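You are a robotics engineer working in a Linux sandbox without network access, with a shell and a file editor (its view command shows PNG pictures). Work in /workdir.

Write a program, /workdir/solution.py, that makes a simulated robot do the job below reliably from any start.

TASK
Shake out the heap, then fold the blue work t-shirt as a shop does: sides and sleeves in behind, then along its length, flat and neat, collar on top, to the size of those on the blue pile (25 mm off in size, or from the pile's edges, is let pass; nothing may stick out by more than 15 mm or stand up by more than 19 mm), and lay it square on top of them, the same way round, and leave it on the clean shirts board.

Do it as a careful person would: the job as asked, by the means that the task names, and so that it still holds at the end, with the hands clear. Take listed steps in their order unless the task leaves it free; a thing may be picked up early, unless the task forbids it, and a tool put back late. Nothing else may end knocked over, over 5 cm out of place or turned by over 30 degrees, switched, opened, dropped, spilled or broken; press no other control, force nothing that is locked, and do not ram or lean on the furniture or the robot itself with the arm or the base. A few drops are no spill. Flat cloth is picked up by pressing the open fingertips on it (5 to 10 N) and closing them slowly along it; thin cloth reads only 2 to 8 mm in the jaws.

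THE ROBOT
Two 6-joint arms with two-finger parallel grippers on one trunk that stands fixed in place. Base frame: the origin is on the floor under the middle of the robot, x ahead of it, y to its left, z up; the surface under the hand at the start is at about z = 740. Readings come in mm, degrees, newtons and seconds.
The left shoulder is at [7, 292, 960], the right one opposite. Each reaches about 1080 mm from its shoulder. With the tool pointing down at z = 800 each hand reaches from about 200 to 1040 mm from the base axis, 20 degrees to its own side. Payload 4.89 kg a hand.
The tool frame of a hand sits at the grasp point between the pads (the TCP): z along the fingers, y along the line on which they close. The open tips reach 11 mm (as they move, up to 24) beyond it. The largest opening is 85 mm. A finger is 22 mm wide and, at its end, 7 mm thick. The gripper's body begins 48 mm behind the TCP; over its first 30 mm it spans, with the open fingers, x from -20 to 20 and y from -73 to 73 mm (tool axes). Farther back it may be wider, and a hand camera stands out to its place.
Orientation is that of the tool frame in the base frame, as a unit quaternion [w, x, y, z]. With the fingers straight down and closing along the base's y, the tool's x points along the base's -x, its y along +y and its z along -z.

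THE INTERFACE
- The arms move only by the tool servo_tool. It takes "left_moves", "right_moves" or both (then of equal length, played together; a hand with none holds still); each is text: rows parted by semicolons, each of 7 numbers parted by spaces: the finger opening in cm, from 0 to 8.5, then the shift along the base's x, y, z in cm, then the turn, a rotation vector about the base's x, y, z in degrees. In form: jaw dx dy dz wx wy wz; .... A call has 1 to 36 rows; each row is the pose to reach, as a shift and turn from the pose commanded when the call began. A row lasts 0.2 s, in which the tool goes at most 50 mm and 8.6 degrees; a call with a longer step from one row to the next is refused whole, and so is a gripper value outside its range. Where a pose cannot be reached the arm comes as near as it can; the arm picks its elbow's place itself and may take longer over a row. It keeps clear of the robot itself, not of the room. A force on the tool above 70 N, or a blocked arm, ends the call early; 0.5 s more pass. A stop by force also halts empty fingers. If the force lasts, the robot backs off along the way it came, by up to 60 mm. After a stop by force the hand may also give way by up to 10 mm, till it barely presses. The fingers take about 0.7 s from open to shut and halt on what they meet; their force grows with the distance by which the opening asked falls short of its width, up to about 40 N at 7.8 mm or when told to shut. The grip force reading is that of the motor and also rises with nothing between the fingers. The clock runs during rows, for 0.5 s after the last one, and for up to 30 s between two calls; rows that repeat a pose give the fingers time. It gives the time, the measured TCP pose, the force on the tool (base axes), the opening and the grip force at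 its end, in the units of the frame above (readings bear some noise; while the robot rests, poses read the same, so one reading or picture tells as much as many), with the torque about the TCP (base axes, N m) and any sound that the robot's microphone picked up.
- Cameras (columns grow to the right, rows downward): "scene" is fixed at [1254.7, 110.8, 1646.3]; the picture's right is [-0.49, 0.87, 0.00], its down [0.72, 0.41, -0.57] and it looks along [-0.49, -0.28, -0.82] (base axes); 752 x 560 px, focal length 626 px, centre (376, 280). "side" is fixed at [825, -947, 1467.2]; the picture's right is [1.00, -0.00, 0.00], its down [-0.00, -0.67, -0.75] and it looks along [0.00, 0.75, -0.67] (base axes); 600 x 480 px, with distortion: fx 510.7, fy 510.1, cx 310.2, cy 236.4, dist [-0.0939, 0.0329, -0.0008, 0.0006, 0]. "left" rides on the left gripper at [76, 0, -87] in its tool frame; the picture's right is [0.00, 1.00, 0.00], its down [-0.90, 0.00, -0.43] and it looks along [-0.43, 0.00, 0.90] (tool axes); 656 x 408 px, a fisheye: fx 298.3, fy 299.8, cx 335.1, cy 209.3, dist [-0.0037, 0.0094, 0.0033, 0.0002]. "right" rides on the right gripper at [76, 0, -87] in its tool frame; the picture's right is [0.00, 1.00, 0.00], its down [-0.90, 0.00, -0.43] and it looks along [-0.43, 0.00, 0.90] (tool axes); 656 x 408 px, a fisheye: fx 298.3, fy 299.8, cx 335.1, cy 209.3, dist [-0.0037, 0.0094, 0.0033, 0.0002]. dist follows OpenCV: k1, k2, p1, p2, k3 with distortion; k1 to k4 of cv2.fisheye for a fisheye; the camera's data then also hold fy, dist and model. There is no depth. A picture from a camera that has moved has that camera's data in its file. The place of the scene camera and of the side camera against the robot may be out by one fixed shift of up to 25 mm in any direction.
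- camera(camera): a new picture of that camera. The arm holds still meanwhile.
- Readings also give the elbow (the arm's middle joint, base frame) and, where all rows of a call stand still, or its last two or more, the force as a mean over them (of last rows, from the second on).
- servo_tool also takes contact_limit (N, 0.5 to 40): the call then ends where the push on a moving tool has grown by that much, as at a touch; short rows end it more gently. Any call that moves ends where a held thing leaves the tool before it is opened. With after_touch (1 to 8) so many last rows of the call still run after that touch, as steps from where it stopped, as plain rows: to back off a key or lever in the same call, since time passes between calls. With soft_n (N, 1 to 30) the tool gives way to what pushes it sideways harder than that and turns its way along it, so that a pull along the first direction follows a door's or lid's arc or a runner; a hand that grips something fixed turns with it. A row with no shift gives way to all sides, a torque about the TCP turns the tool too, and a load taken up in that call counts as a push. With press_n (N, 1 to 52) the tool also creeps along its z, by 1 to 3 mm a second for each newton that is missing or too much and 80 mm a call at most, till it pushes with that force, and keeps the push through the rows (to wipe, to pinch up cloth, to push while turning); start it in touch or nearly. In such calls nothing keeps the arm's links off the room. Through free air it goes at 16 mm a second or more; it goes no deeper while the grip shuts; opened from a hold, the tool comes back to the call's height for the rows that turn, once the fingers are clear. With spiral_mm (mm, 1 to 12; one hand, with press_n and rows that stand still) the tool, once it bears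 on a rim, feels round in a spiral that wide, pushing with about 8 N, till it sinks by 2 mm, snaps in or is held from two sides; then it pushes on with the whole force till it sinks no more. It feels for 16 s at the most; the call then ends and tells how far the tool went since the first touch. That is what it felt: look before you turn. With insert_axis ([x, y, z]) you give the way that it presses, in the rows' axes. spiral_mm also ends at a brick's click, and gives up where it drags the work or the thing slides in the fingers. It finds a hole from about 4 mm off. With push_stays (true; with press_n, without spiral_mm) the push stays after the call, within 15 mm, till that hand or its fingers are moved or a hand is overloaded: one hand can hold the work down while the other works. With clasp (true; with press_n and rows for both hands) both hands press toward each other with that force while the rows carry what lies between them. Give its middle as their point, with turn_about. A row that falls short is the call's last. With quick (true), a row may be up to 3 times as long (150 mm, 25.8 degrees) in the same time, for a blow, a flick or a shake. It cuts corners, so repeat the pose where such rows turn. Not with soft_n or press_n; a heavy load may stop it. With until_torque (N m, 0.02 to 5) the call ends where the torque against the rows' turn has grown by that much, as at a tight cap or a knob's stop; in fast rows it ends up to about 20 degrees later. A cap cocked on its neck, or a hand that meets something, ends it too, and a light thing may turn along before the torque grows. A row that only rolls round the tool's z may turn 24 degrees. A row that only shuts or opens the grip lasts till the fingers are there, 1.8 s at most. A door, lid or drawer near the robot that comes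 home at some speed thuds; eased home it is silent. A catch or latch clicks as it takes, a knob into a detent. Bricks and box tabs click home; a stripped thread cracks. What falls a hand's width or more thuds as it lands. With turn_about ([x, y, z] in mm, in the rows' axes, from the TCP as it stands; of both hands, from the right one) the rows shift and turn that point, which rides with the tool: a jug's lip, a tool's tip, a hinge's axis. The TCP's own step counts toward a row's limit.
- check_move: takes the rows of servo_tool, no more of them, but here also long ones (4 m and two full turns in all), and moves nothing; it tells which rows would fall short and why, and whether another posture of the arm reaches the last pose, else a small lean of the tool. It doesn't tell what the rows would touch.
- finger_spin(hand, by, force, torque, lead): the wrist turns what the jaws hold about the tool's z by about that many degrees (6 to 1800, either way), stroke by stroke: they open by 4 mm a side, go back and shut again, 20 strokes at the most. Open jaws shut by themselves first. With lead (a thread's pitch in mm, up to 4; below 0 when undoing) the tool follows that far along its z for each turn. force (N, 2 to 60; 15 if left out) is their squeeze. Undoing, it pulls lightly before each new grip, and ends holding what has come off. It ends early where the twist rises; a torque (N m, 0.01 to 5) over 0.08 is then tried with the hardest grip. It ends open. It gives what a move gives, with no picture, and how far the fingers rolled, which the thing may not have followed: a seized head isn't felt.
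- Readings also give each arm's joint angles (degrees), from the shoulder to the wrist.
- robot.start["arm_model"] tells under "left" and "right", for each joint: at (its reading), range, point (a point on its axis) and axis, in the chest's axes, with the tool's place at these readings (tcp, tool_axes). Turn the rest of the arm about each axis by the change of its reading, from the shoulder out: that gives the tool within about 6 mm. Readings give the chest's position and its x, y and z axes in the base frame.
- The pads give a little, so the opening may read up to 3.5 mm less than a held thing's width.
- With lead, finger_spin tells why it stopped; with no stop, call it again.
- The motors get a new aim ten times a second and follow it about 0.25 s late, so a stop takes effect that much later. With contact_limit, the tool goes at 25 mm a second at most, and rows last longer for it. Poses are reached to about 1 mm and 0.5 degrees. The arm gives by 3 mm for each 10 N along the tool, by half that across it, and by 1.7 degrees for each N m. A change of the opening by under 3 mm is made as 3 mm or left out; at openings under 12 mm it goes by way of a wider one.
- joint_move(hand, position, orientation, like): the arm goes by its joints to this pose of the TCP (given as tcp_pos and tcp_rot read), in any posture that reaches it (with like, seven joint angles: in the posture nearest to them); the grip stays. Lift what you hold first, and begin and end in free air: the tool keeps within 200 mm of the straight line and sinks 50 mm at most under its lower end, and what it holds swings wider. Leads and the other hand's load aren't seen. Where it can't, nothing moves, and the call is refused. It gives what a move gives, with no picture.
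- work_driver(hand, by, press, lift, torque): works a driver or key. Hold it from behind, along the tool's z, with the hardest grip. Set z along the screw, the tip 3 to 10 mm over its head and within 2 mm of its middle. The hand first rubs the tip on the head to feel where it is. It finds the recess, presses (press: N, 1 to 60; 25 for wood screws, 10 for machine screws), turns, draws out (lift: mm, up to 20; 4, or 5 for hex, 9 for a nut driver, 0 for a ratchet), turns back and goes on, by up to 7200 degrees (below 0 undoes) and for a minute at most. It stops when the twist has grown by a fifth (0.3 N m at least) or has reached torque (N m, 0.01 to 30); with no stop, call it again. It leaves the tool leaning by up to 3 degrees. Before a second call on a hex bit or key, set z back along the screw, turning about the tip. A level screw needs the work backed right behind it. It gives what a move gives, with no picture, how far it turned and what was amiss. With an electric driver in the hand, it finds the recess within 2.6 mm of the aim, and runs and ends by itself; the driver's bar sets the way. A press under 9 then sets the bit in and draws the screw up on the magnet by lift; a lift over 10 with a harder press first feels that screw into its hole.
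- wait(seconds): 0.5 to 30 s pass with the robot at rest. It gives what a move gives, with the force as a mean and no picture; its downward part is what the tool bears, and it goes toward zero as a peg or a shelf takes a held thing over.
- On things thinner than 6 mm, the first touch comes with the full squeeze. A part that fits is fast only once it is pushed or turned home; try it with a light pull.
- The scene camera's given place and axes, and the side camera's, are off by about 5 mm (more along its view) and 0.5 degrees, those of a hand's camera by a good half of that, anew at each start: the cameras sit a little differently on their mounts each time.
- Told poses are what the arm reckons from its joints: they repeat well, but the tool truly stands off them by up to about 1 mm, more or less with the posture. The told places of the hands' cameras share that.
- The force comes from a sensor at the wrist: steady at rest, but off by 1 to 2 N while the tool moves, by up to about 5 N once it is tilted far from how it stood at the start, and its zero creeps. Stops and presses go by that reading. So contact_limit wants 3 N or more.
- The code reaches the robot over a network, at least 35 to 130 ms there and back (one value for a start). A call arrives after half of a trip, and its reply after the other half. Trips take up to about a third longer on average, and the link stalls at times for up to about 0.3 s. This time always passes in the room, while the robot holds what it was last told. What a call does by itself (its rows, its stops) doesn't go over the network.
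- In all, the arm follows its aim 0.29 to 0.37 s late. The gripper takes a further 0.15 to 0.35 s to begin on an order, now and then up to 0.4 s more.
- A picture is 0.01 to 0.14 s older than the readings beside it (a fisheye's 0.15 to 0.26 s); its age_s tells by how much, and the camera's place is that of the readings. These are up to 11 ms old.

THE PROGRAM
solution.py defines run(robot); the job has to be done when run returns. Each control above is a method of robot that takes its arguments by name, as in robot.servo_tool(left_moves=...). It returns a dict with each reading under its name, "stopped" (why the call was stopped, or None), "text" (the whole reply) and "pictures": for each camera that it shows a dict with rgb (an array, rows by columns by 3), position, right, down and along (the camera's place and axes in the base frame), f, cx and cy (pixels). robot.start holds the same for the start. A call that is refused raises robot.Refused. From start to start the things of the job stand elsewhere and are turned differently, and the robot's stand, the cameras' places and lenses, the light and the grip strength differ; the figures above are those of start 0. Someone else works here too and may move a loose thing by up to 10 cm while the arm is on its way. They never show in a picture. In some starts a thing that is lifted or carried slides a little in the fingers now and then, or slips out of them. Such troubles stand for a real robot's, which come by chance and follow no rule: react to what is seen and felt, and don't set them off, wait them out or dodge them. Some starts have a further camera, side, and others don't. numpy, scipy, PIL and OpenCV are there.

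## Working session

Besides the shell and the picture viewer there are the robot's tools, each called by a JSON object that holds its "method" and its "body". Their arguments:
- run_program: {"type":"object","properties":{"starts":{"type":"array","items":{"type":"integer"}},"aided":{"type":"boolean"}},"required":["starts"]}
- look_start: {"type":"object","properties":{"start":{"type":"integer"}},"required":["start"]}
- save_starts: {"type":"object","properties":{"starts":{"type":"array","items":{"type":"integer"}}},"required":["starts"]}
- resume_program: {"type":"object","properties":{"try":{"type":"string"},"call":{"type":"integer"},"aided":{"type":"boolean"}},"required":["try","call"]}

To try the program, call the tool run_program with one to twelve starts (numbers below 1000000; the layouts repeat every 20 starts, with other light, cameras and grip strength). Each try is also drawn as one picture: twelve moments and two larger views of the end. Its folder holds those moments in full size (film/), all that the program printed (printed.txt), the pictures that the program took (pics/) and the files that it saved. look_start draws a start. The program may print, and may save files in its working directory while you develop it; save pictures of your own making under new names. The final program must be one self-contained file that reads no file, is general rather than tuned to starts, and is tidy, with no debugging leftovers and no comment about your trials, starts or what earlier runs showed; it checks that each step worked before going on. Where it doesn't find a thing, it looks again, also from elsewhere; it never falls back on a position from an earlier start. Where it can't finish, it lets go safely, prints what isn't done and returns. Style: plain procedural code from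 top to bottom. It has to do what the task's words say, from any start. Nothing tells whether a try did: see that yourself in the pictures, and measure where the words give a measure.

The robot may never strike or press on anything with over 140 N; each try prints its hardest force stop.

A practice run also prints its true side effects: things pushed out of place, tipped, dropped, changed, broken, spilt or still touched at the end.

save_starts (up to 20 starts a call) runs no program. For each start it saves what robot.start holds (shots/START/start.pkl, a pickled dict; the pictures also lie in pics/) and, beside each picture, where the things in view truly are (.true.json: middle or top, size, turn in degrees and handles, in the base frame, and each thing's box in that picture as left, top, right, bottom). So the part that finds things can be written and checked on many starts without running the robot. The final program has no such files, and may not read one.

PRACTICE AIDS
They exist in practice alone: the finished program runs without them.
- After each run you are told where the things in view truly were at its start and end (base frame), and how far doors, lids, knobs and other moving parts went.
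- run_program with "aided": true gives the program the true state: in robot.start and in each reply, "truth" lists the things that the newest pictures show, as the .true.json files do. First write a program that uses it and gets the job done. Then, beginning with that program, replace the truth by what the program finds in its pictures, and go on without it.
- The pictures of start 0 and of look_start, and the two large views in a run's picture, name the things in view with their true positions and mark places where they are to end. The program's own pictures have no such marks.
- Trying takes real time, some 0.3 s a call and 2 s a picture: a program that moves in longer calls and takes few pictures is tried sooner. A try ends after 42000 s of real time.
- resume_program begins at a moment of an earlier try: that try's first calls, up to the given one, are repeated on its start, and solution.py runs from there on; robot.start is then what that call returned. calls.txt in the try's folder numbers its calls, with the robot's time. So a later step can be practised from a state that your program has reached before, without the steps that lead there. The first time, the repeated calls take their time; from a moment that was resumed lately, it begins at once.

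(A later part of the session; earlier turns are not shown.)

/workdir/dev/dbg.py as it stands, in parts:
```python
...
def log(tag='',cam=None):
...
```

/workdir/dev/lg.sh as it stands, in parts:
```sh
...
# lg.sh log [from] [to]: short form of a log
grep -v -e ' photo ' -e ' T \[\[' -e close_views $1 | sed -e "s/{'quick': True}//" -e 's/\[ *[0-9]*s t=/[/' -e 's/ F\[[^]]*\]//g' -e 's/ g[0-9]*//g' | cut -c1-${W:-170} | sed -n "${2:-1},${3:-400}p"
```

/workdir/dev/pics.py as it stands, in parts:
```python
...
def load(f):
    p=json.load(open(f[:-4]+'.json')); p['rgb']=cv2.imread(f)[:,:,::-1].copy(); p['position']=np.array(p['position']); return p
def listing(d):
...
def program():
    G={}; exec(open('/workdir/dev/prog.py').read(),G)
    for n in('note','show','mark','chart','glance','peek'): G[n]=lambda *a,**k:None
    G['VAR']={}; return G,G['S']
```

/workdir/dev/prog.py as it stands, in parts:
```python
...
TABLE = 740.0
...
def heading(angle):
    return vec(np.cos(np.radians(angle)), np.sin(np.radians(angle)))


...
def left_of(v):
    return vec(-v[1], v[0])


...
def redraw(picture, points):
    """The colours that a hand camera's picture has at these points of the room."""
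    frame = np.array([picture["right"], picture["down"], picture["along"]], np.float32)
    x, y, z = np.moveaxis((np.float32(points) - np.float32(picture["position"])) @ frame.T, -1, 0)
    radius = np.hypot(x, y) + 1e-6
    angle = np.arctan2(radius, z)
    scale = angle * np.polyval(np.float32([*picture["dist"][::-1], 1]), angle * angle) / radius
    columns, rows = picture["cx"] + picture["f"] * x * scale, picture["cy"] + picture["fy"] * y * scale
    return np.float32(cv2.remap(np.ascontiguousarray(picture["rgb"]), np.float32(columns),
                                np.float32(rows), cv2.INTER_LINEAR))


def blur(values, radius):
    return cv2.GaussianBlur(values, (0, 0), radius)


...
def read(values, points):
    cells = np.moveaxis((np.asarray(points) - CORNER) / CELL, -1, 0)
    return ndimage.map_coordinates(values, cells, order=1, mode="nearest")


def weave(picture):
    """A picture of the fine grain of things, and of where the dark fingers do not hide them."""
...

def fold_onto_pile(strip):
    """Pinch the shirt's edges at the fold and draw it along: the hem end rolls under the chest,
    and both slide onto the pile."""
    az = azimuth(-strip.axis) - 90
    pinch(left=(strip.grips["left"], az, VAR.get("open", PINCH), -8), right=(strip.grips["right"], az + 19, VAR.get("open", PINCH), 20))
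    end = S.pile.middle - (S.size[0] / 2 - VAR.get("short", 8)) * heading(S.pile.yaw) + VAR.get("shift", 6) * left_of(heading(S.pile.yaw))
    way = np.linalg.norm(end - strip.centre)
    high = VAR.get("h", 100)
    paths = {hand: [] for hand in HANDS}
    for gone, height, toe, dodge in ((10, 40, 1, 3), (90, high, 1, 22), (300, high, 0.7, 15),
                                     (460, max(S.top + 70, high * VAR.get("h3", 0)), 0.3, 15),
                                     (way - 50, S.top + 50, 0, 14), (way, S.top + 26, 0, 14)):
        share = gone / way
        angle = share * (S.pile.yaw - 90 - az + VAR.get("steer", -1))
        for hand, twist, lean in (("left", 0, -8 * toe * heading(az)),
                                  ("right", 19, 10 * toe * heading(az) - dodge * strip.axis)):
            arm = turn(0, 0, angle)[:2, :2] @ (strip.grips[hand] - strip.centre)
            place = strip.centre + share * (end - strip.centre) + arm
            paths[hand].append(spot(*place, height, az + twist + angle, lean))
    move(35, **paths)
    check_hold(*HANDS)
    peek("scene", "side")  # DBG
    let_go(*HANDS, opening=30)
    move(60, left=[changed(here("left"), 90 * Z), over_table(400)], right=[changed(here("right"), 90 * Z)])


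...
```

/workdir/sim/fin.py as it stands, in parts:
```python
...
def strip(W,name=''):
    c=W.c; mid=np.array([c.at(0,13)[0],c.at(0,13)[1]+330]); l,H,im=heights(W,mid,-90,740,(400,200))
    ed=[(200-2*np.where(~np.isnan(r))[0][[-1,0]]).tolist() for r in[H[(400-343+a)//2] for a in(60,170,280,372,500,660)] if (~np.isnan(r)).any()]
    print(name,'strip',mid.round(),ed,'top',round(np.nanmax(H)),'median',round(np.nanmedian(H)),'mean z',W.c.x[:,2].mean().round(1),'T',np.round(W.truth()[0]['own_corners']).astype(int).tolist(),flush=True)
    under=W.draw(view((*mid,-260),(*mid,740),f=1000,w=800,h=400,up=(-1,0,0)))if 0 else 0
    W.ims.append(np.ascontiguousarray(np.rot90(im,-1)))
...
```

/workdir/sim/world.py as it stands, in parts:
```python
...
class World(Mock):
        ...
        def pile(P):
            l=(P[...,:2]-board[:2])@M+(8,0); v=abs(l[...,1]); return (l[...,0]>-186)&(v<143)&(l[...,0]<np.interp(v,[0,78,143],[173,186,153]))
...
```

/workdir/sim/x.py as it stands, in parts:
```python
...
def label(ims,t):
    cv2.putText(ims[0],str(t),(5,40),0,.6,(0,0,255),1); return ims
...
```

```bash
cd /workdir; mkdir -p /tmp/e; cat > /tmp/ld.py <<'EOF'
import sys,re,glob; sys.path.insert(0,'/workdir/dev'); from pics import *
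def stacks(pattern='/workdir/runs/014_*'):
    """yield (name, k, pictures, pile(middle,yaw,len,wid), rim, true top, over picture)"""
    for d in sorted(glob.glob(pattern)):
        L=listing(d); lines=open(d+'/log.txt').read().split('\n'); pile=None; n=0; k=0; top=None; byn={a:(w,f) for a,w,f in L}; cv=[]; pn=None
        for l in lines:
            m=re.match(r'\s*(\d+) photo (\w+)',l)
            if m:
                n=int(m[1])
                if n in byn and 'check_stack>close_views' in byn[n][0] and m[2]=='right': cv.append(byn[n][1])
            m=re.match(r'\s+pile (\d+) \[\s*(\S+)\s+(\S+?)\s*\] (\S+) (\d+) (\d+)',l)
            if m and int(m[1])<48: pile=[float(v) for v in m.groups()[1:]]; pn=n
            m=re.match(r'\s+T (\S+) (\S+) (\S+)',l)
            if m: top=float(m[3]); own=json.loads(m[1])
            m=re.match(r'\s+stack heights .* rim (\S+)',l)
            if m:
                nxt=[f for a,w,f in L if a>n and 'check_stack>over_pile' in w]
                yield dict(name=d[-3:],k=k,files=cv[-4:],pile=pile,rim=float(m[1]),top=top,own=own,over=nxt[0] if nxt else None,before=byn[pn][1],line=l.strip()); k+=1
if __name__=='__main__':
    for s in stacks(): print(s['name'],s['k'],s['pile'],s['rim'],s['top'],s['line'],len(s['files']),s['over'])
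EOF
python3 /tmp/ld.py
```

```text
240 0 [709.1, -164.7, 83.7, 370.0, 290.0] 31.0 822.0 stack heights [ 65.  69.  77.  97. 101. 117.] rim 31.0 4 /workdir/runs/014_start240/pics/194_right.png
240 1 [709.1, -164.7, 83.7, 370.0, 290.0] 31.0 821.0 stack heights [ 63.  69.  75.  95. 105. 115.] rim 31.0 4 /workdir/runs/014_start240/pics/194_right.png
240 2 [709.1, -164.7, 83.7, 370.0, 290.0] 31.0 821.0 stack heights [ 63.  69.  75.  89.  99. 117.] rim 31.0 4 /workdir/runs/014_start240/pics/194_right.png
241 0 [681.7, -181.6, 80.9, 368.0, 287.0] 37.0 825.0 stack heights [ 67.  75.  81.  99. 101. 103.] rim 37.0 4 /workdir/runs/014_start241/pics/234_right.png
241 1 [681.7, -181.6, 80.9, 368.0, 287.0] 37.0 824.0 stack heights [ 67.  73.  81.  95.  95. 103.] rim 37.0 4 /workdir/runs/014_start241/pics/234_right.png
241 2 [681.7, -181.6, 80.9, 368.0, 287.0] 37.0 824.0 stack heights [ 67.  73.  81.  95. 101. 103.] rim 37.0 4 /workdir/runs/014_start241/pics/234_right.png
242 0 [706.1, -174.9, 82.9, 368.0, 289.0] 35.0 830.0 stack heights [ 63.  71.  81. 107. 121. 123.] rim 35.0 4 /workdir/runs/014_start242/pics/186_right.png
242 1 [706.1, -174.9, 82.9, 368.0, 289.0] 35.0 830.0 stack heights [ 63.  71.  81.  87.  93. 121.] rim 35.0 4 /workdir/runs/014_start242/pics/186_right.png
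242 2 [706.1, -174.9, 82.9, 368.0, 289.0] 35.0 830.0 stack heights [ 63.  71.  81.  85.  97. 117.] rim 35.0 4 /workdir/runs/014_start242/pics/186_right.png
246 0 [715.5, -165.3, 81.9, 367.0, 287.0] 33.0 831.0 stack heights [ 63.  67.  77.  89.  93. 103.] rim 33.0 4 /workdir/runs/014_start246/pics/201_right.png
246 1 [715.5, -165.3, 81.9, 367.0, 287.0] 33.0 831.0 stack heights [ 63.  67.  79.  91.  93. 105.] rim 33.0 4 /workdir/runs/014_start246/pics/201_right.png
246 2 [715.5, -165.3, 81.9, 367.0, 287.0] 33.0 831.0 stack heights [ 63.  67.  77.  93. 109. 111.] rim 33.0 4 /workdir/runs/014_start246/pics/201_right.png
247 0 [706.7, -164.4, 81.9, 370.0, 289.0] 29.0 823.0 stack heights [59. 65. 71. 87. 89. 93.] rim 29.0 4 /workdir/runs/014_start247/pics/184_right.png
247 1 [706.7, -164.4, 81.9, 370.0, 289.0] 29.0 823.0 stack heights [59. 65. 71. 87. 89. 91.] rim 29.0 4 /workdir/runs/014_start247/pics/184_right.png
247 2 [706.7, -164.4, 81.9, 370.0, 289.0] 29.0 823.0 stack heights [59. 65. 71. 85. 85. 87.] rim 29.0 4 /workdir/runs/014_start247/pics/184_right.png
253 0 [694.4, -175.5, 81.9, 367.0, 288.0] 39.0 831.0 stack heights [ 69.  75.  83.  93. 105. 109.] rim 39.0 4 /workdir/runs/014_start253/pics/190_right.png
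253 1 [694.4, -175.5, 81.9, 367.0, 288.0] 39.0 830.0 stack heights [ 69.  75.  83.  93. 105. 109.] rim 39.0 4 /workdir/runs/014_start253/pics/190_right.png
253 2 [694.4, -175.5, 81.9, 367.0, 288.0] 39.0 830.0 stack heights [ 69.  75.  83.  93.  93. 109.] rim 39.0 4 /workdir/runs/014_start253/pics/190_right.png
255 0 [683.3, -183.9, 80.5, 368.0, 289.0] 33.0 822.0 stack heights [ 63.  69.  75.  97. 111. 115.] rim 33.0 4 /workdir/runs/014_start255/pics/179_right.png
255 1 [683.3, -183.9, 80.5, 368.0, 289.0] 33.0 822.0 stack heights [ 61.  67.  73. 101. 119. 119.] rim 33.0 4 /workdir/runs/014_start255/pics/179_right.png
255 2 [683.3, -183.9, 80.5, 368.0, 289.0] 33.0 822.0 stack heights [ 63.  69.  73. 101. 115. 121.] rim 33.0 4 /workdir/runs/014_start255/pics/179_right.png
256 0 [693.6, -184.2, 82.0, 369.0, 289.0] 31.0 828.0 stack heights [ 63.  69.  77.  91. 109. 115.] rim 31.0 4 /workdir/runs/014_start256/pics/187_right.png
256 1 [693.6, -184.2, 82.0, 369.0, 289.0] 31.0 827.0 stack heights [ 61.  69.  77.  83.  91. 111.] rim 31.0 4 /workdir/runs/014_start256/pics/187_right.png
256 2 [693.6, -184.2, 82.0, 369.0, 289.0] 31.0 827.0 stack heights [ 63.  69.  77.  83.  83. 117.] rim 31.0 4 /workdir/runs/014_start256/pics/187_right.png
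257 0 [704.6, -162.1, 80.9, 369.0, 289.0] 29.0 824.0 stack heights [ 61.  67.  73.  77. 101. 113.] rim 29.0 4 /workdir/runs/014_start257/pics/180_right.png
257 1 [704.6, -162.1, 80.9, 369.0, 289.0] 29.0 823.0 stack heights [ 61.  69.  73.  77.  77. 113.] rim 29.0 4 /workdir/runs/014_start257/pics/180_right.png
259 0 [703.4, -163.3, 83.0, 369.0, 289.0] 35.0 826.0 stack heights [69. 75. 83. 89. 89. 89.] rim 35.0 4 /workdir/runs/014_start259/pics/171_right.png
259 1 [703.4, -163.3, 83.0, 369.0, 289.0] 35.0 824.0 stack heights [67. 73. 79. 81. 83. 83.] rim 35.0 4 /workdir/runs/014_start259/pics/171_right.png
```

```bash
cd /workdir; cat > /tmp/r1.py <<'EOF'
import sys; sys.path.insert(0,'/tmp'); from ld import *
from scipy import ndimage
import pickle
G,S=program(); globals().update({k:G[k] for k in('heading','left_of','weave','redraw','blur','TABLE','relative')})
out=[]
for s in stacks():
    P=[load(f) for f in s['files']]; mid=np.array(s['pile'][:2]); yaw=s['pile'][2]
    along,across=np.meshgrid(np.arange(-225,226,1.5),np.arange(-185,186,1.5),indexing='ij')
    plane=mid+along[...,None]*heading(yaw)+across[...,None]*left_of(heading(yaw))
    W=[weave(p) for p in P]; levels=s['rim']+np.arange(-40,90,2.); A=[];B=[]
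    for level in levels:
        pts=np.dstack([plane,np.full(along.shape,TABLE+level)])
        grain,clear=np.moveaxis([redraw(p,pts) for p in W],-1,0); count=clear.sum(0)
        A.append(grain.sum(0)**2-(grain**2).sum(0)); B.append((count-1).clip(0)*(grain**2).sum(0))
    np.savez('/tmp/e/v%s_%d.npz'%(s['name'],s['k']),A=np.float16(A),B=np.float16(B),levels=levels)
    print(s['name'],s['k'],flush=True)
EOF
time python3 /tmp/r1.py >/dev/null; du -sh /tmp/e
```

```text
519M	/tmp/e
real	1m9.704s
user	0m40.467s
sys	0m1.304s
```

```bash
cd /workdir; cat > /tmp/r2.py <<'EOF'
import sys; sys.path.insert(0,'/tmp'); from ld import *
from scipy import ndimage
G,S=program(); globals().update({k:G[k] for k in('heading','left_of','weave','redraw','blur','TABLE','relative')})
def surface(A,B,levels,r=5,thr=.35):
    ag=np.array([blur(a,r)/(blur(b,r)+.1) for a,b in zip(A,B)])
    H=levels[ag.argmax(0)]; sure=ag.max(0)>thr
    smooth=sure&(ndimage.maximum_filter(H,3)-ndimage.minimum_filter(H,3)<=4)
    lab,n=ndimage.label(smooth); big=np.bincount(lab[smooth]).argmax()
    return H,sure,ndimage.binary_fill_holes(lab==big)&(lab==big),ag.max(0)
tiles=[]
for s in stacks():
    if s['k']: continue
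    z=np.load('/tmp/e/v%s_%d.npz'%(s['name'],s['k'])); H,sure,main,ag=surface(np.float32(z['A']),np.float32(z['B']),z['levels'])
    m=np.median(H[main]); 
    im=cv2.applyColorMap(np.uint8(np.clip((H-m+20)/45,0,1)*255),cv2.COLORMAP_TURBO); im[~sure]=0; im[sure&~main]//=3
    mid=np.array(s['pile'][:2]); yaw=s['pile'][2]
    along,across=np.meshgrid(np.arange(-225,226,1.5),np.arange(-185,186,1.5),indexing='ij')
    plane=mid+along[...,None]*heading(yaw)+across[...,None]*left_of(heading(yaw))
    rgb=np.uint8(np.clip(redraw(load(s['over']),np.dstack([plane,np.full(along.shape,TABLE+m-6)]))[...,::-1]*1.2,0,255))
    for a in (im,rgb):
        cv2.rectangle(a,(int((185-s['pile'][4]/2)/1.5),int((225-s['pile'][3]/2)/1.5)),(int((185+s['pile'][4]/2)/1.5),int((225+s['pile'][3]/2)/1.5)),(0,255,255),1)
    t=np.vstack([im[::-1,::-1],rgb[::-1,::-1]]).copy()
    cv2.putText(t,'%s true %d est %d'%(s['name'],s['top'],H[main].max()-m),(3,14),0,.5,(255,255,255),1); tiles.append(t)
    print(s['name'],s['top'],m-s['rim'],np.percentile(H[main]-m,[90,99,99.9,100]))
cv2.imwrite('/tmp/a.png',np.vstack([np.hstack(tiles[:5]),np.hstack(tiles[5:])]))
EOF
python3 /tmp/r2.py
```

```text
240 822.0 36.0 [ 8. 12. 26. 32.]
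241 825.0 36.0 [ 8. 12. 14. 14.]
242 830.0 34.0 [10. 18. 18. 20.]
246 831.0 32.0 [10. 20. 22. 22.]
247 823.0 32.0 [ 8. 12. 16. 18.]
253 831.0 34.0 [ 8. 20. 20. 20.]
255 822.0 34.0 [ 6. 10. 12. 14.]
256 828.0 36.0 [ 8. 16. 18. 18.]
257 824.0 36.0 [ 8. 10. 12. 12.]
259 826.0 38.0 [ 8. 16. 20. 26.]
```

View /tmp/a.png

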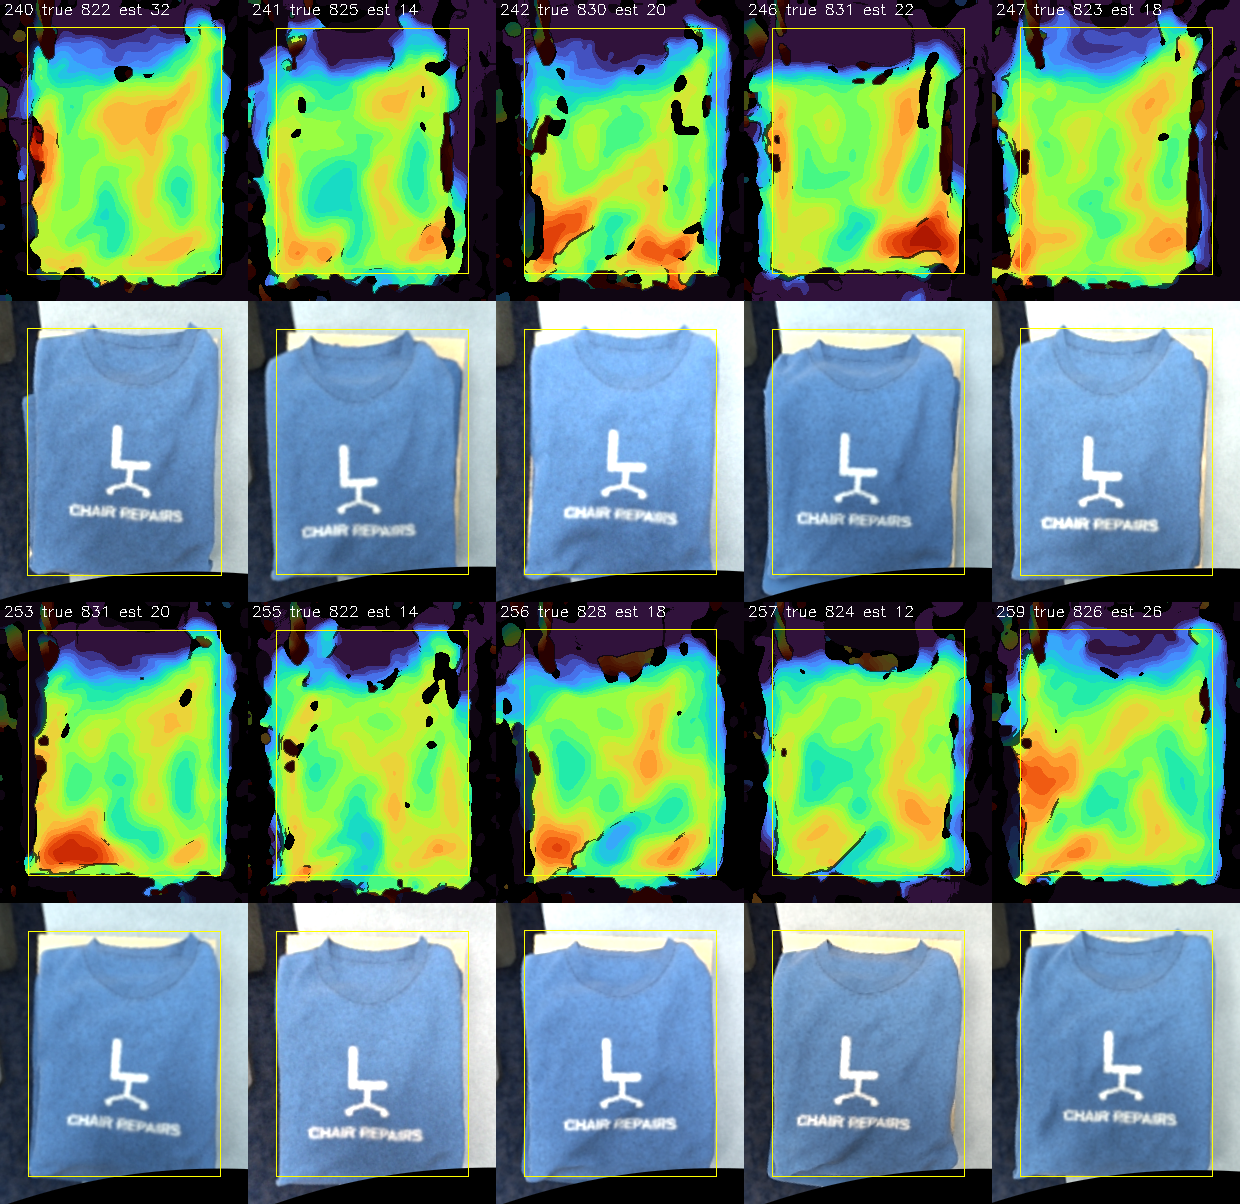

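```bash
cd /workdir; grep -l "folded work" -r runs --include=*.txt --include=*.json | head; grep -h "folded work" -r runs --include=*.txt | head -5 | cut -c1-600; grep -rh "folded" shots/*/pics/*.true.json | head -2 | cut -c1-400; for k in 0 7 13; do python3 - <<EOF
import json,glob
for f in glob.glob('/workdir/shots/$k/pics/*.true.json'):
    d=json.load(open(f)); d=d['things'] if isinstance(d,dict) else d
    print($k,f.split('/')[-1],[(x['name'],x.get('top'),x.get('yaw')) for x in d])
EOF
done
```

```text
runs/004_start5/printed.txt
runs/005_start8/printed.txt
runs/004_start2/printed.txt
    folded work t-shirt [830.0, -298.0, 778.0] -74.0
    folded work t-shirt [846.0, -300.0, 758.0] -77.0
    folded work t-shirt [834.0, -339.0, 778.0] -79.0
    folded work t-shirt [850.0, -336.0, 758.0] -82.0
    folded work t-shirt [838.0, -336.0, 778.0] -67.0
{"time_s": 0.0, "things": [{"name": "clean shirts board", "top": [945.0, -379.0, 781.0], "size": [300.0, 390.0], "yaw": -76.0}, {"name": "blue work t-shirt", "centre": [823.0, 37.0, 784.0], "corners": [[889.0, 182.0, 747.0], [715.0, 109.0, 750.0], [760.0, -38.0, 801.0], [913.0, -33.0, 743.0]], "top_z": 884.0, "own_corners": [[917.0, 45.0, 743.0], [813.0, 19.0, 742.0], [904.0, 162.0, 752.0], [892.0
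{"time_s": 0.0, "things": [{"name": "clean shirts board", "top": [945.0, -379.0, 781.0], "size": [300.0, 390.0], "yaw": -76.0}, {"name": "blue work t-shirt", "centre": [823.0, 37.0, 784.0], "corners": [[889.0, 182.0, 747.0], [715.0, 109.0, 750.0], [760.0, -38.0, 801.0], [913.0, -33.0, 743.0]], "top_z": 884.0, "own_corners": [[917.0, 45.0, 743.0], [813.0, 19.0, 742.0], [904.0, 162.0, 752.0], [892.0
0 000_side.true.json [('clean shirts board', [945.0, -379.0, 781.0], -76.0), ('blue work t-shirt', None, None), ('folded work t-shirt', None, -74.0)]
0 000_scene.true.json [('clean shirts board', [945.0, -379.0, 781.0], -76.0), ('blue work t-shirt', None, None), ('folded work t-shirt', None, -74.0)]
0 000_right.true.json [('clean shirts board', [945.0, -379.0, 781.0], -76.0), ('blue work t-shirt', None, None), ('folded work t-shirt', None, -74.0)]
0 000_left.true.json [('clean shirts board', [945.0, -379.0, 781.0], -76.0), ('blue work t-shirt', None, None), ('folded work t-shirt', None, -74.0)]
7 000_side.true.json [('clean shirts board', [941.0, -344.0, 781.0], -99.0), ('blue work t-shirt', None, None)]
7 000_scene.true.json [('clean shirts board', [941.0, -344.0, 781.0], -99.0), ('blue work t-shirt', None, None)]
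7 000_right.true.json [('clean shirts board', [941.0, -344.0, 781.0], -99.0), ('blue work t-shirt', None, None)]
7 000_left.true.json [('clean shirts board', [941.0, -344.0, 781.0], -99.0), ('blue work t-shirt', None, None)]
13 000_side.true.json [('clean shirts board', [887.0, -447.0, 781.0], -99.0), ('blue work t-shirt', None, None), ('folded work t-shirt', None, -98.0)]
13 000_scene.true.json [('clean shirts board', [887.0, -447.0, 781.0], -99.0), ('blue work t-shirt', None, None), ('folded work t-shirt', None, -98.0)]
13 000_right.true.json [('clean shirts board', [887.0, -447.0, 781.0], -99.0), ('blue work t-shirt', None, None), ('folded work t-shirt', None, -98.0)]
13 000_left.true.json [('clean shirts board', [887.0, -447.0, 781.0], -99.0), ('blue work t-shirt', None, None), ('folded work t-shirt', None, -98.0)]
```

```bash
cd /workdir; python3 - <<'EOF'
import cv2,glob,numpy as np
T=[]
for d in sorted(glob.glob('runs/014_*')):
    try: im=cv2.imread(d+'/film.png'); 
    except: continue
    if im is None: continue
    t=im[600:1000,760:1280].copy(); cv2.putText(t,d[-3:],(5,20),0,.7,(0,0,255),2); T.append(t)
print(len(T))
while len(T)%3: T.append(T[0]*0)
cv2.imwrite('/tmp/a.png',np.vstack([np.hstack(T[i:i+3]) for i in range(0,len(T),3)]))
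EOF
```

```text
10[ WARN:0@0.313] global loadsave.cpp:275 findDecoder imread_('runs/014_start245/film.png'): can't open/read file: check file path/integrity
[ WARN:0@0.522] global loadsave.cpp:275 findDecoder imread_('runs/014_start250/film.png'): can't open/read file: check file path/integrity
```

View /tmp/a.png

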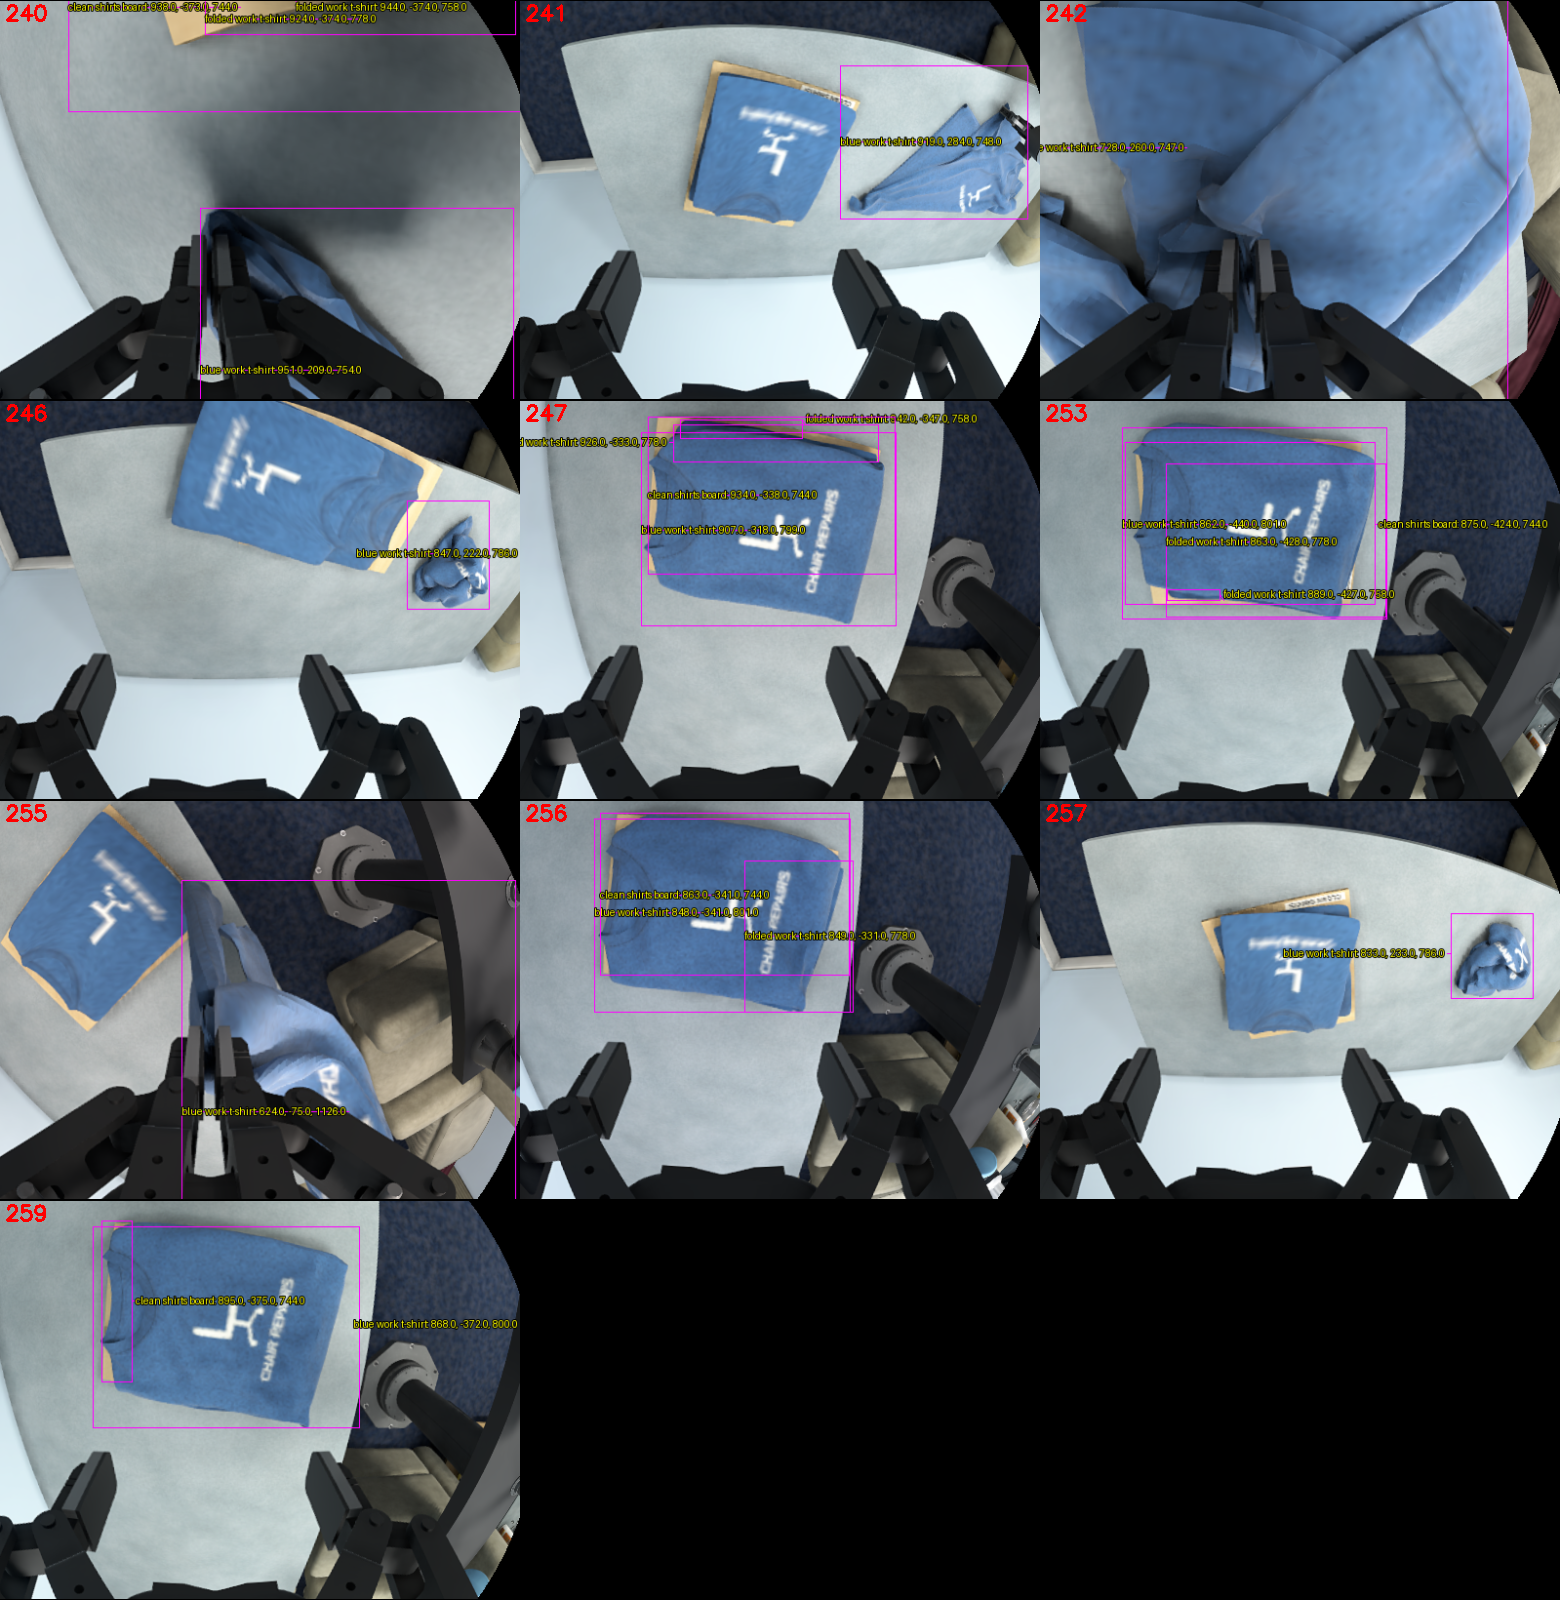

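```bash
cd /workdir; cat > /tmp/v1.py <<'EOF'
import sys; sys.path.insert(0,'/tmp'); from ld import *
def proj(p,pt):
    d=np.array(pt)-p['position']; x,y,z=d@p['right'],d@p['down'],d@p['along']; return int(p['cx']+p['f']*x/z),int(p['cy']+p['f']*y/z)
rows=[]
for s in stacks():
    if s['k'] or s['name'] not in sys.argv[1:]: continue
    L=listing('/workdir/runs/014_start'+s['name']); T=[]
    fs=[f for n,w,f in L if 'fold_onto_pile' in w and 'scene' in f][:1]+[f for n,w,f in L if 'check_stack' in w and 'scene' in f][:1]
    for f in fs:
        p=load(f); u,v=proj(p,[s['pile'][0]-20,s['pile'][1]-100,810]); c=p['rgb'][max(v-75,0):max(v-75,0)+150,max(u-110,0):max(u-110,0)+220,::-1]
        T.append(cv2.resize(c,(495,338),interpolation=cv2.INTER_CUBIC))
    p=load(s['files'][2]); T.append(cv2.resize(np.uint8(np.clip((p['rgb'][...,::-1]-40.)*1.6,0,255)),(543,338)))
    t=np.hstack(T); cv2.putText(t,s['name'],(5,20),0,.7,(0,0,255),2); rows.append(t)
cv2.imwrite('/tmp/a.png',np.vstack(rows))
EOF
python3 /tmp/v1.py 253 246 242 255; for k in 253 246 242 256 259; do grep -h -e "pat {" -e "stack heights" -e "fold_onto_pile>move" -e "fold_onto_pile>pinch " runs/014_start$k/log.txt | sed -e "s/{'quick': True}//" -e 's/\[ *[0-9]*s t=/[/' | cut -c1-220; done
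```

```text
123 [247.0] stack_shirt>fold_onto_pile>pinch  l:[880,332,4,-8,-8,1] F[1.0,2.1,3.2] w2.4 g27 r:[670,360,8,11,24,5] F[1.2,1.6,4.4] w2.4 g25
124 [252.7] stack_shirt>fold_onto_pile>move  l:[775,-368,79,-9,27,-31] F[-0.8,0.9,2.2] w2.4 g28 r:[564,-334,77,10,2,14] F[0.9,0.2,-0.6] w2.4 g24
128 [258.8] stack_shirt>fold_onto_pile>move  l:[609,399,441,0,20,0] F[-1.0,0.3,1.6] w85.0 g0 r:[563,-345,211,10,2,14] F[0.4,0.4,-1.1] w30.4 g0
      stack heights [ 69.  75.  83.  93. 105. 109.] rim 39.0
139 [270.9] stack_shirt>check_stack>pat {'contact_limit': 7} l:[609,399,441,0,20,0] F[-1.5,0.7,1.1] w85.0 g0 r:[566,-180,55,-8,0,0] F[0.3,0.1,2.8] w0.0 g22 stopped in row 2 (right hand): the force on the tool changed by 
      stack heights [ 69.  75.  83.  93. 105. 109.] rim 39.0
151 [283.9] stack_shirt>check_stack>pat {'contact_limit': 7} l:[609,399,441,0,20,0] F[-1.2,0.8,1.4] w85.0 g0 r:[566,-164,53,-8,0,0] F[-0.3,-0.4,5.3] w0.0 g21
      stack heights [ 69.  75.  83.  93.  93. 109.] rim 39.0
130 [280.1] stack_shirt>fold_onto_pile>pinch  l:[887,330,5,-7,-8,1] F[0.4,1.0,2.5] w2.0 g29 r:[675,359,8,12,24,5] F[0.3,-1.5,3.1] w7.6 g6
131 [286.0] stack_shirt>fold_onto_pile>move  l:[791,-357,75,-9,28,-31] F[0.7,2.2,-0.3] w2.0 g29 r:[579,-323,73,10,2,14] F[0.9,-0.7,0.4] w6.8 g4
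135 [292.6] stack_shirt>fold_onto_pile>move  l:[615,400,440,0,20,0] F[0.5,0.2,0.4] w84.8 g0 r:[577,-334,207,10,2,14] F[-0.1,-1.0,-0.4] w29.6 g0
      stack heights [ 63.  67.  77.  89.  93. 103.] rim 33.0
146 [305.5] stack_shirt>check_stack>pat {'contact_limit': 7} l:[615,399,440,0,20,0] F[0.0,1.1,0.4] w84.8 g0 r:[824,-202,56,-8,0,0] F[-0.1,0.2,2.7] w30.0 g0 stopped in row 2 (right hand): the force on the tool changed by 
      stack heights [ 63.  67.  79.  91.  93. 105.] rim 33.0
158 [319.7] stack_shirt>check_stack>pat {'contact_limit': 7} l:[615,399,440,0,20,0] F[1.2,0.6,0.3] w84.8 g0 r:[745,-64,58,-8,0,0] F[-0.3,-0.5,3.4] w30.4 g0 stopped in row 2 (right hand): the force on the tool changed by 
      stack heights [ 63.  67.  77.  93. 109. 111.] rim 33.0
119 [241.1] stack_shirt>fold_onto_pile>pinch  l:[890,326,3,-7,-8,1] F[-0.5,-1.1,2.1] w2.2 g30 r:[674,354,9,11,22,5] F[-1.4,-0.8,3.9] w3.3 g30
120 [247.8] stack_shirt>fold_onto_pile>move  l:[798,-367,77,-8,33,-35] F[-0.2,1.4,-1.3] w2.2 g31 r:[581,-336,76,11,2,14] F[-0.4,0.9,0.1] w3.3 g30
124 [254.3] stack_shirt>fold_onto_pile>move  l:[612,400,440,0,20,0] F[0.7,-0.9,0.7] w85.1 g0 r:[579,-347,210,11,2,14] F[-1.3,0.4,0.3] w30.0 g0
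      stack heights [ 63.  71.  81. 107. 121. 123.] rim 35.0
135 [266.6] stack_shirt>check_stack>pat {'contact_limit': 7} l:[612,399,441,0,20,0] F[0.1,0.3,-0.2] w85.1 g0 r:[594,-138,57,-7,0,0] F[-0.9,0.4,4.6] w30.0 g0 stopped in row 2 (right hand): the force on the tool changed by
      stack heights [ 63.  71.  81.  87.  93. 121.] rim 35.0
147 [280.2] stack_shirt>check_stack>pat {'contact_limit': 7} l:[612,399,441,0,20,0] F[0.3,-0.5,0.6] w85.1 g0 r:[575,-151,55,-7,0,0] F[-0.8,0.5,4.1] w30.0 g1 stopped in row 2 (right hand): the force on the tool changed by
      stack heights [ 63.  71.  81.  85.  97. 117.] rim 35.0
119 [251.2] stack_shirt>fold_onto_pile>pinch  l:[889,329,6,-8,-8,1] F[-0.4,0.2,0.3] w2.0 g28 r:[665,362,10,11,24,4] F[1.2,-0.2,0.0] w2.8 g28
120 [257.0] stack_shirt>fold_onto_pile>move  l:[782,-377,74,-9,31,-34] F[1.3,-0.4,2.3] w2.4 g28 r:[556,-342,73,10,2,14] F[0.4,0.6,0.9] w2.8 g28
124 [263.0] stack_shirt>fold_onto_pile>move  l:[607,400,441,0,20,0] F[0.2,-0.8,0.3] w85.2 g0 r:[554,-352,207,10,2,14] F[-0.6,-0.5,0.6] w30.0 g0
      stack heights [ 63.  69.  77.  91. 109. 115.] rim 31.0
135 [275.3] stack_shirt>check_stack>pat {'contact_limit': 7} l:[607,400,440,0,20,0] F[0.3,-0.9,0.6] w85.2 g0 r:[565,-178,56,-8,0,0] F[-1.2,0.2,3.1] w30.0 g1 stopped in row 2 (right hand): the force on the tool changed by
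      stack heights [ 61.  69.  77.  83.  91. 111.] rim 31.0
147 [289.1] stack_shirt>check_stack>pat {'contact_limit': 7} l:[607,400,440,0,20,0] F[0.4,-0.9,0.2] w85.2 g0 r:[692,-66,52,-8,0,0] F[-1.2,0.1,1.8] w30.0 g0 stopped in row 2 (right hand): the force on the tool changed by 
      stack heights [ 63.  69.  77.  83.  83. 117.] rim 31.0
115 [233.6] stack_shirt>fold_onto_pile>pinch  l:[889,333,4,-7,-8,1] F[-0.8,0.2,3.0] w2.4 g33 r:[654,361,6,12,21,4] F[-0.9,-0.1,2.3] w2.4 g39
116 [239.7] stack_shirt>fold_onto_pile>move  l:[799,-357,77,-8,31,-33] F[0.3,0.6,1.5] w2.4 g33 r:[565,-324,77,11,2,14] F[0.9,0.4,1.0] w2.4 g39
120 [246.2] stack_shirt>fold_onto_pile>move  l:[610,400,440,0,20,0] F[0.0,-0.6,0.2] w85.1 g0 r:[563,-334,210,11,2,14] F[1.0,-0.5,0.4] w30.4 g0
      stack heights [69. 75. 83. 89. 89. 89.] rim 35.0
131 [258.8] stack_shirt>check_stack>pat {'contact_limit': 7} l:[610,399,440,0,20,0] F[0.1,-0.4,0.5] w85.1 g0 r:[584,-191,58,-7,0,0] F[-0.8,-0.4,4.8] w30.4 g0 stopped in row 2 (right hand): the force on the tool changed b
      stack heights [67. 73. 79. 81. 83. 83.] rim 35.0
```

View /tmp/a.png

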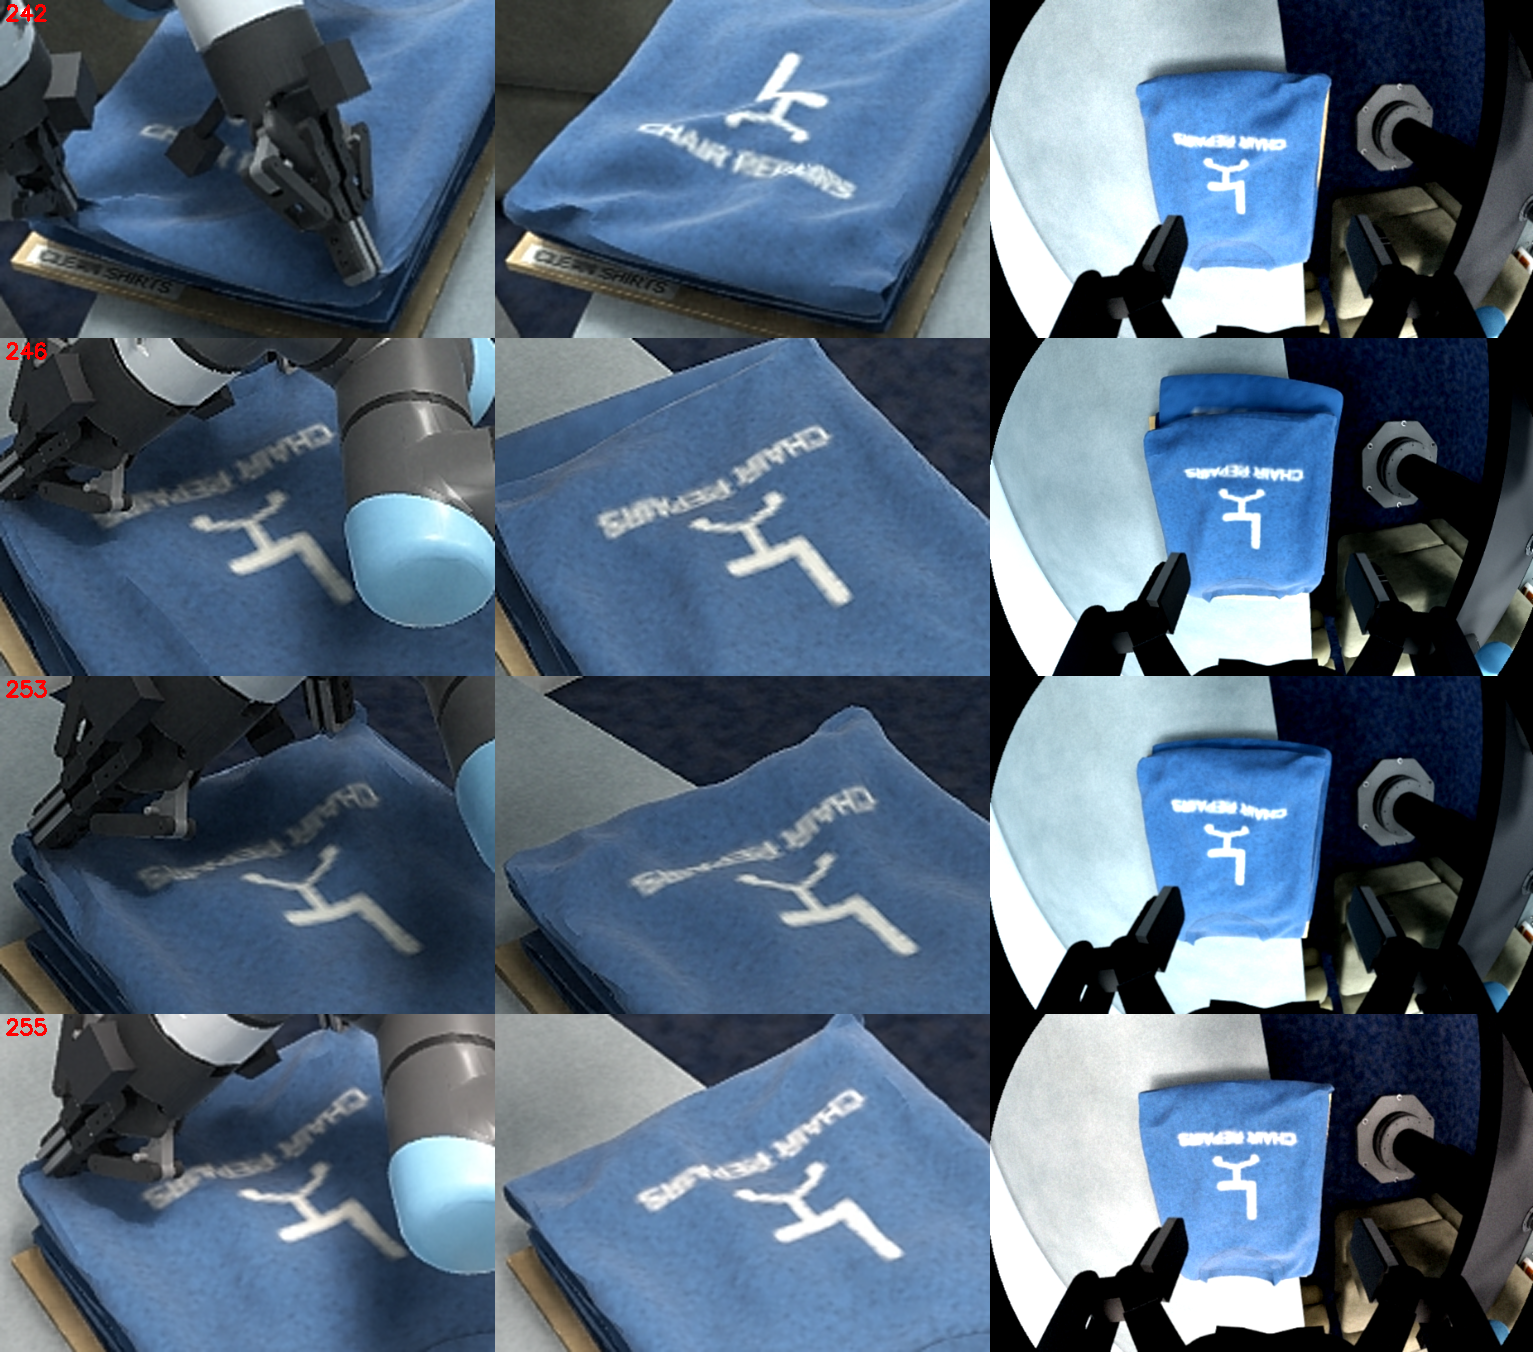

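```bash
cd /workdir; cat > /tmp/v2.py <<'EOF'
import sys; sys.path.insert(0,'/tmp'); from ld import *
G,S=program(); globals().update({k:G[k] for k in('heading','left_of','weave','redraw','blur','TABLE','relative')})
tiles=[]
for s in stacks():
    if s['k']: continue
    mid=np.array(s['pile'][:2]); yaw=s['pile'][2]; M=np.c_[heading(yaw),left_of(heading(yaw))]
    o=np.array(s['own'],float); print(s['name'],np.c_[(o[:,:2]-mid)@M,o[:,2]].round().astype(int).tolist())
    along,across=np.meshgrid(np.arange(-300,-80,1.),np.arange(-185,186,1.),indexing='ij')
    plane=mid+along[...,None]*heading(yaw)+across[...,None]*left_of(heading(yaw)); T=[]
    for f in s['files'][2:3]:
        a=np.uint8(np.clip((redraw(load(f),np.dstack([plane,np.full(along.shape,TABLE+s['rim']+5)]))[...,::-1]-30)*1.6,0,255))
        cv2.rectangle(a,(int(185-s['pile'][4]/2),int(300-s['pile'][3]/2)),(int(185+s['pile'][4]/2),400),(0,255,255),1); T.append(a[::-1,::-1])
    t=np.vstack(T).copy(); cv2.putText(t,s['name'],(3,14),0,.5,(0,0,255),2); tiles.append(t)
tiles+=[tiles[0]*0]*2
cv2.imwrite('/tmp/a.png',np.vstack([np.hstack(tiles[i:i+4]) for i in (0,4,8)]))
EOF
python3 /tmp/v2.py; grep -h "strip near" runs/014_*/log.txt | sed 's/.*length/length/' | tr '\n' ';'; ls runs/014_start246/film
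```

```text
240 [[87, 48, 797], [91, -40, 798], [49, 33, 794], [65, -57, 803], [180, -28, 788]]
241 [[101, 58, 794], [92, -39, 804], [33, 63, 798], [58, -49, 813], [171, 11, 790]]
242 [[68, 28, 793], [79, -45, 797], [51, 62, 798], [72, -62, 804], [179, -18, 790]]
246 [[93, 49, 794], [98, -18, 798], [52, 65, 799], [63, -54, 807], [165, 3, 770]]
247 [[87, 36, 795], [107, -42, 796], [47, 60, 798], [65, -57, 812], [169, 1, 790]]
253 [[89, 28, 794], [113, -60, 798], [40, 57, 797], [60, -68, 808], [172, -33, 783]]
255 [[101, 39, 796], [104, -28, 799], [38, 52, 797], [60, -63, 808], [169, -7, 790]]
256 [[85, 36, 802], [89, -24, 805], [48, 56, 797], [69, -47, 810], [171, -4, 777]]
257 [[102, 39, 794], [101, -65, 797], [34, 41, 797], [62, -64, 804], [164, -15, 772]]
259 [[89, 77, 798], [95, -45, 798], [44, 47, 793], [68, -48, 809], [175, -27, 790]]
length 670 axis -97.0;length 688 axis -99.1;length 690 axis -99.2;length 677 axis -97.2;length 678 axis -97.5;length 679 axis -97.9;length 679 axis -97.7;length 688 axis -98.5;length 688 axis -98.3;length 680 axis -98.6;length 676 axis -97.0;00_0s.png
01_24s.png
02_53s.png
03_72s.png
04_97s.png
05_115s.png
06_153s.png
07_185s.png
08_218s.png
09_278s.png
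10_350s.png
11_423s.png
```

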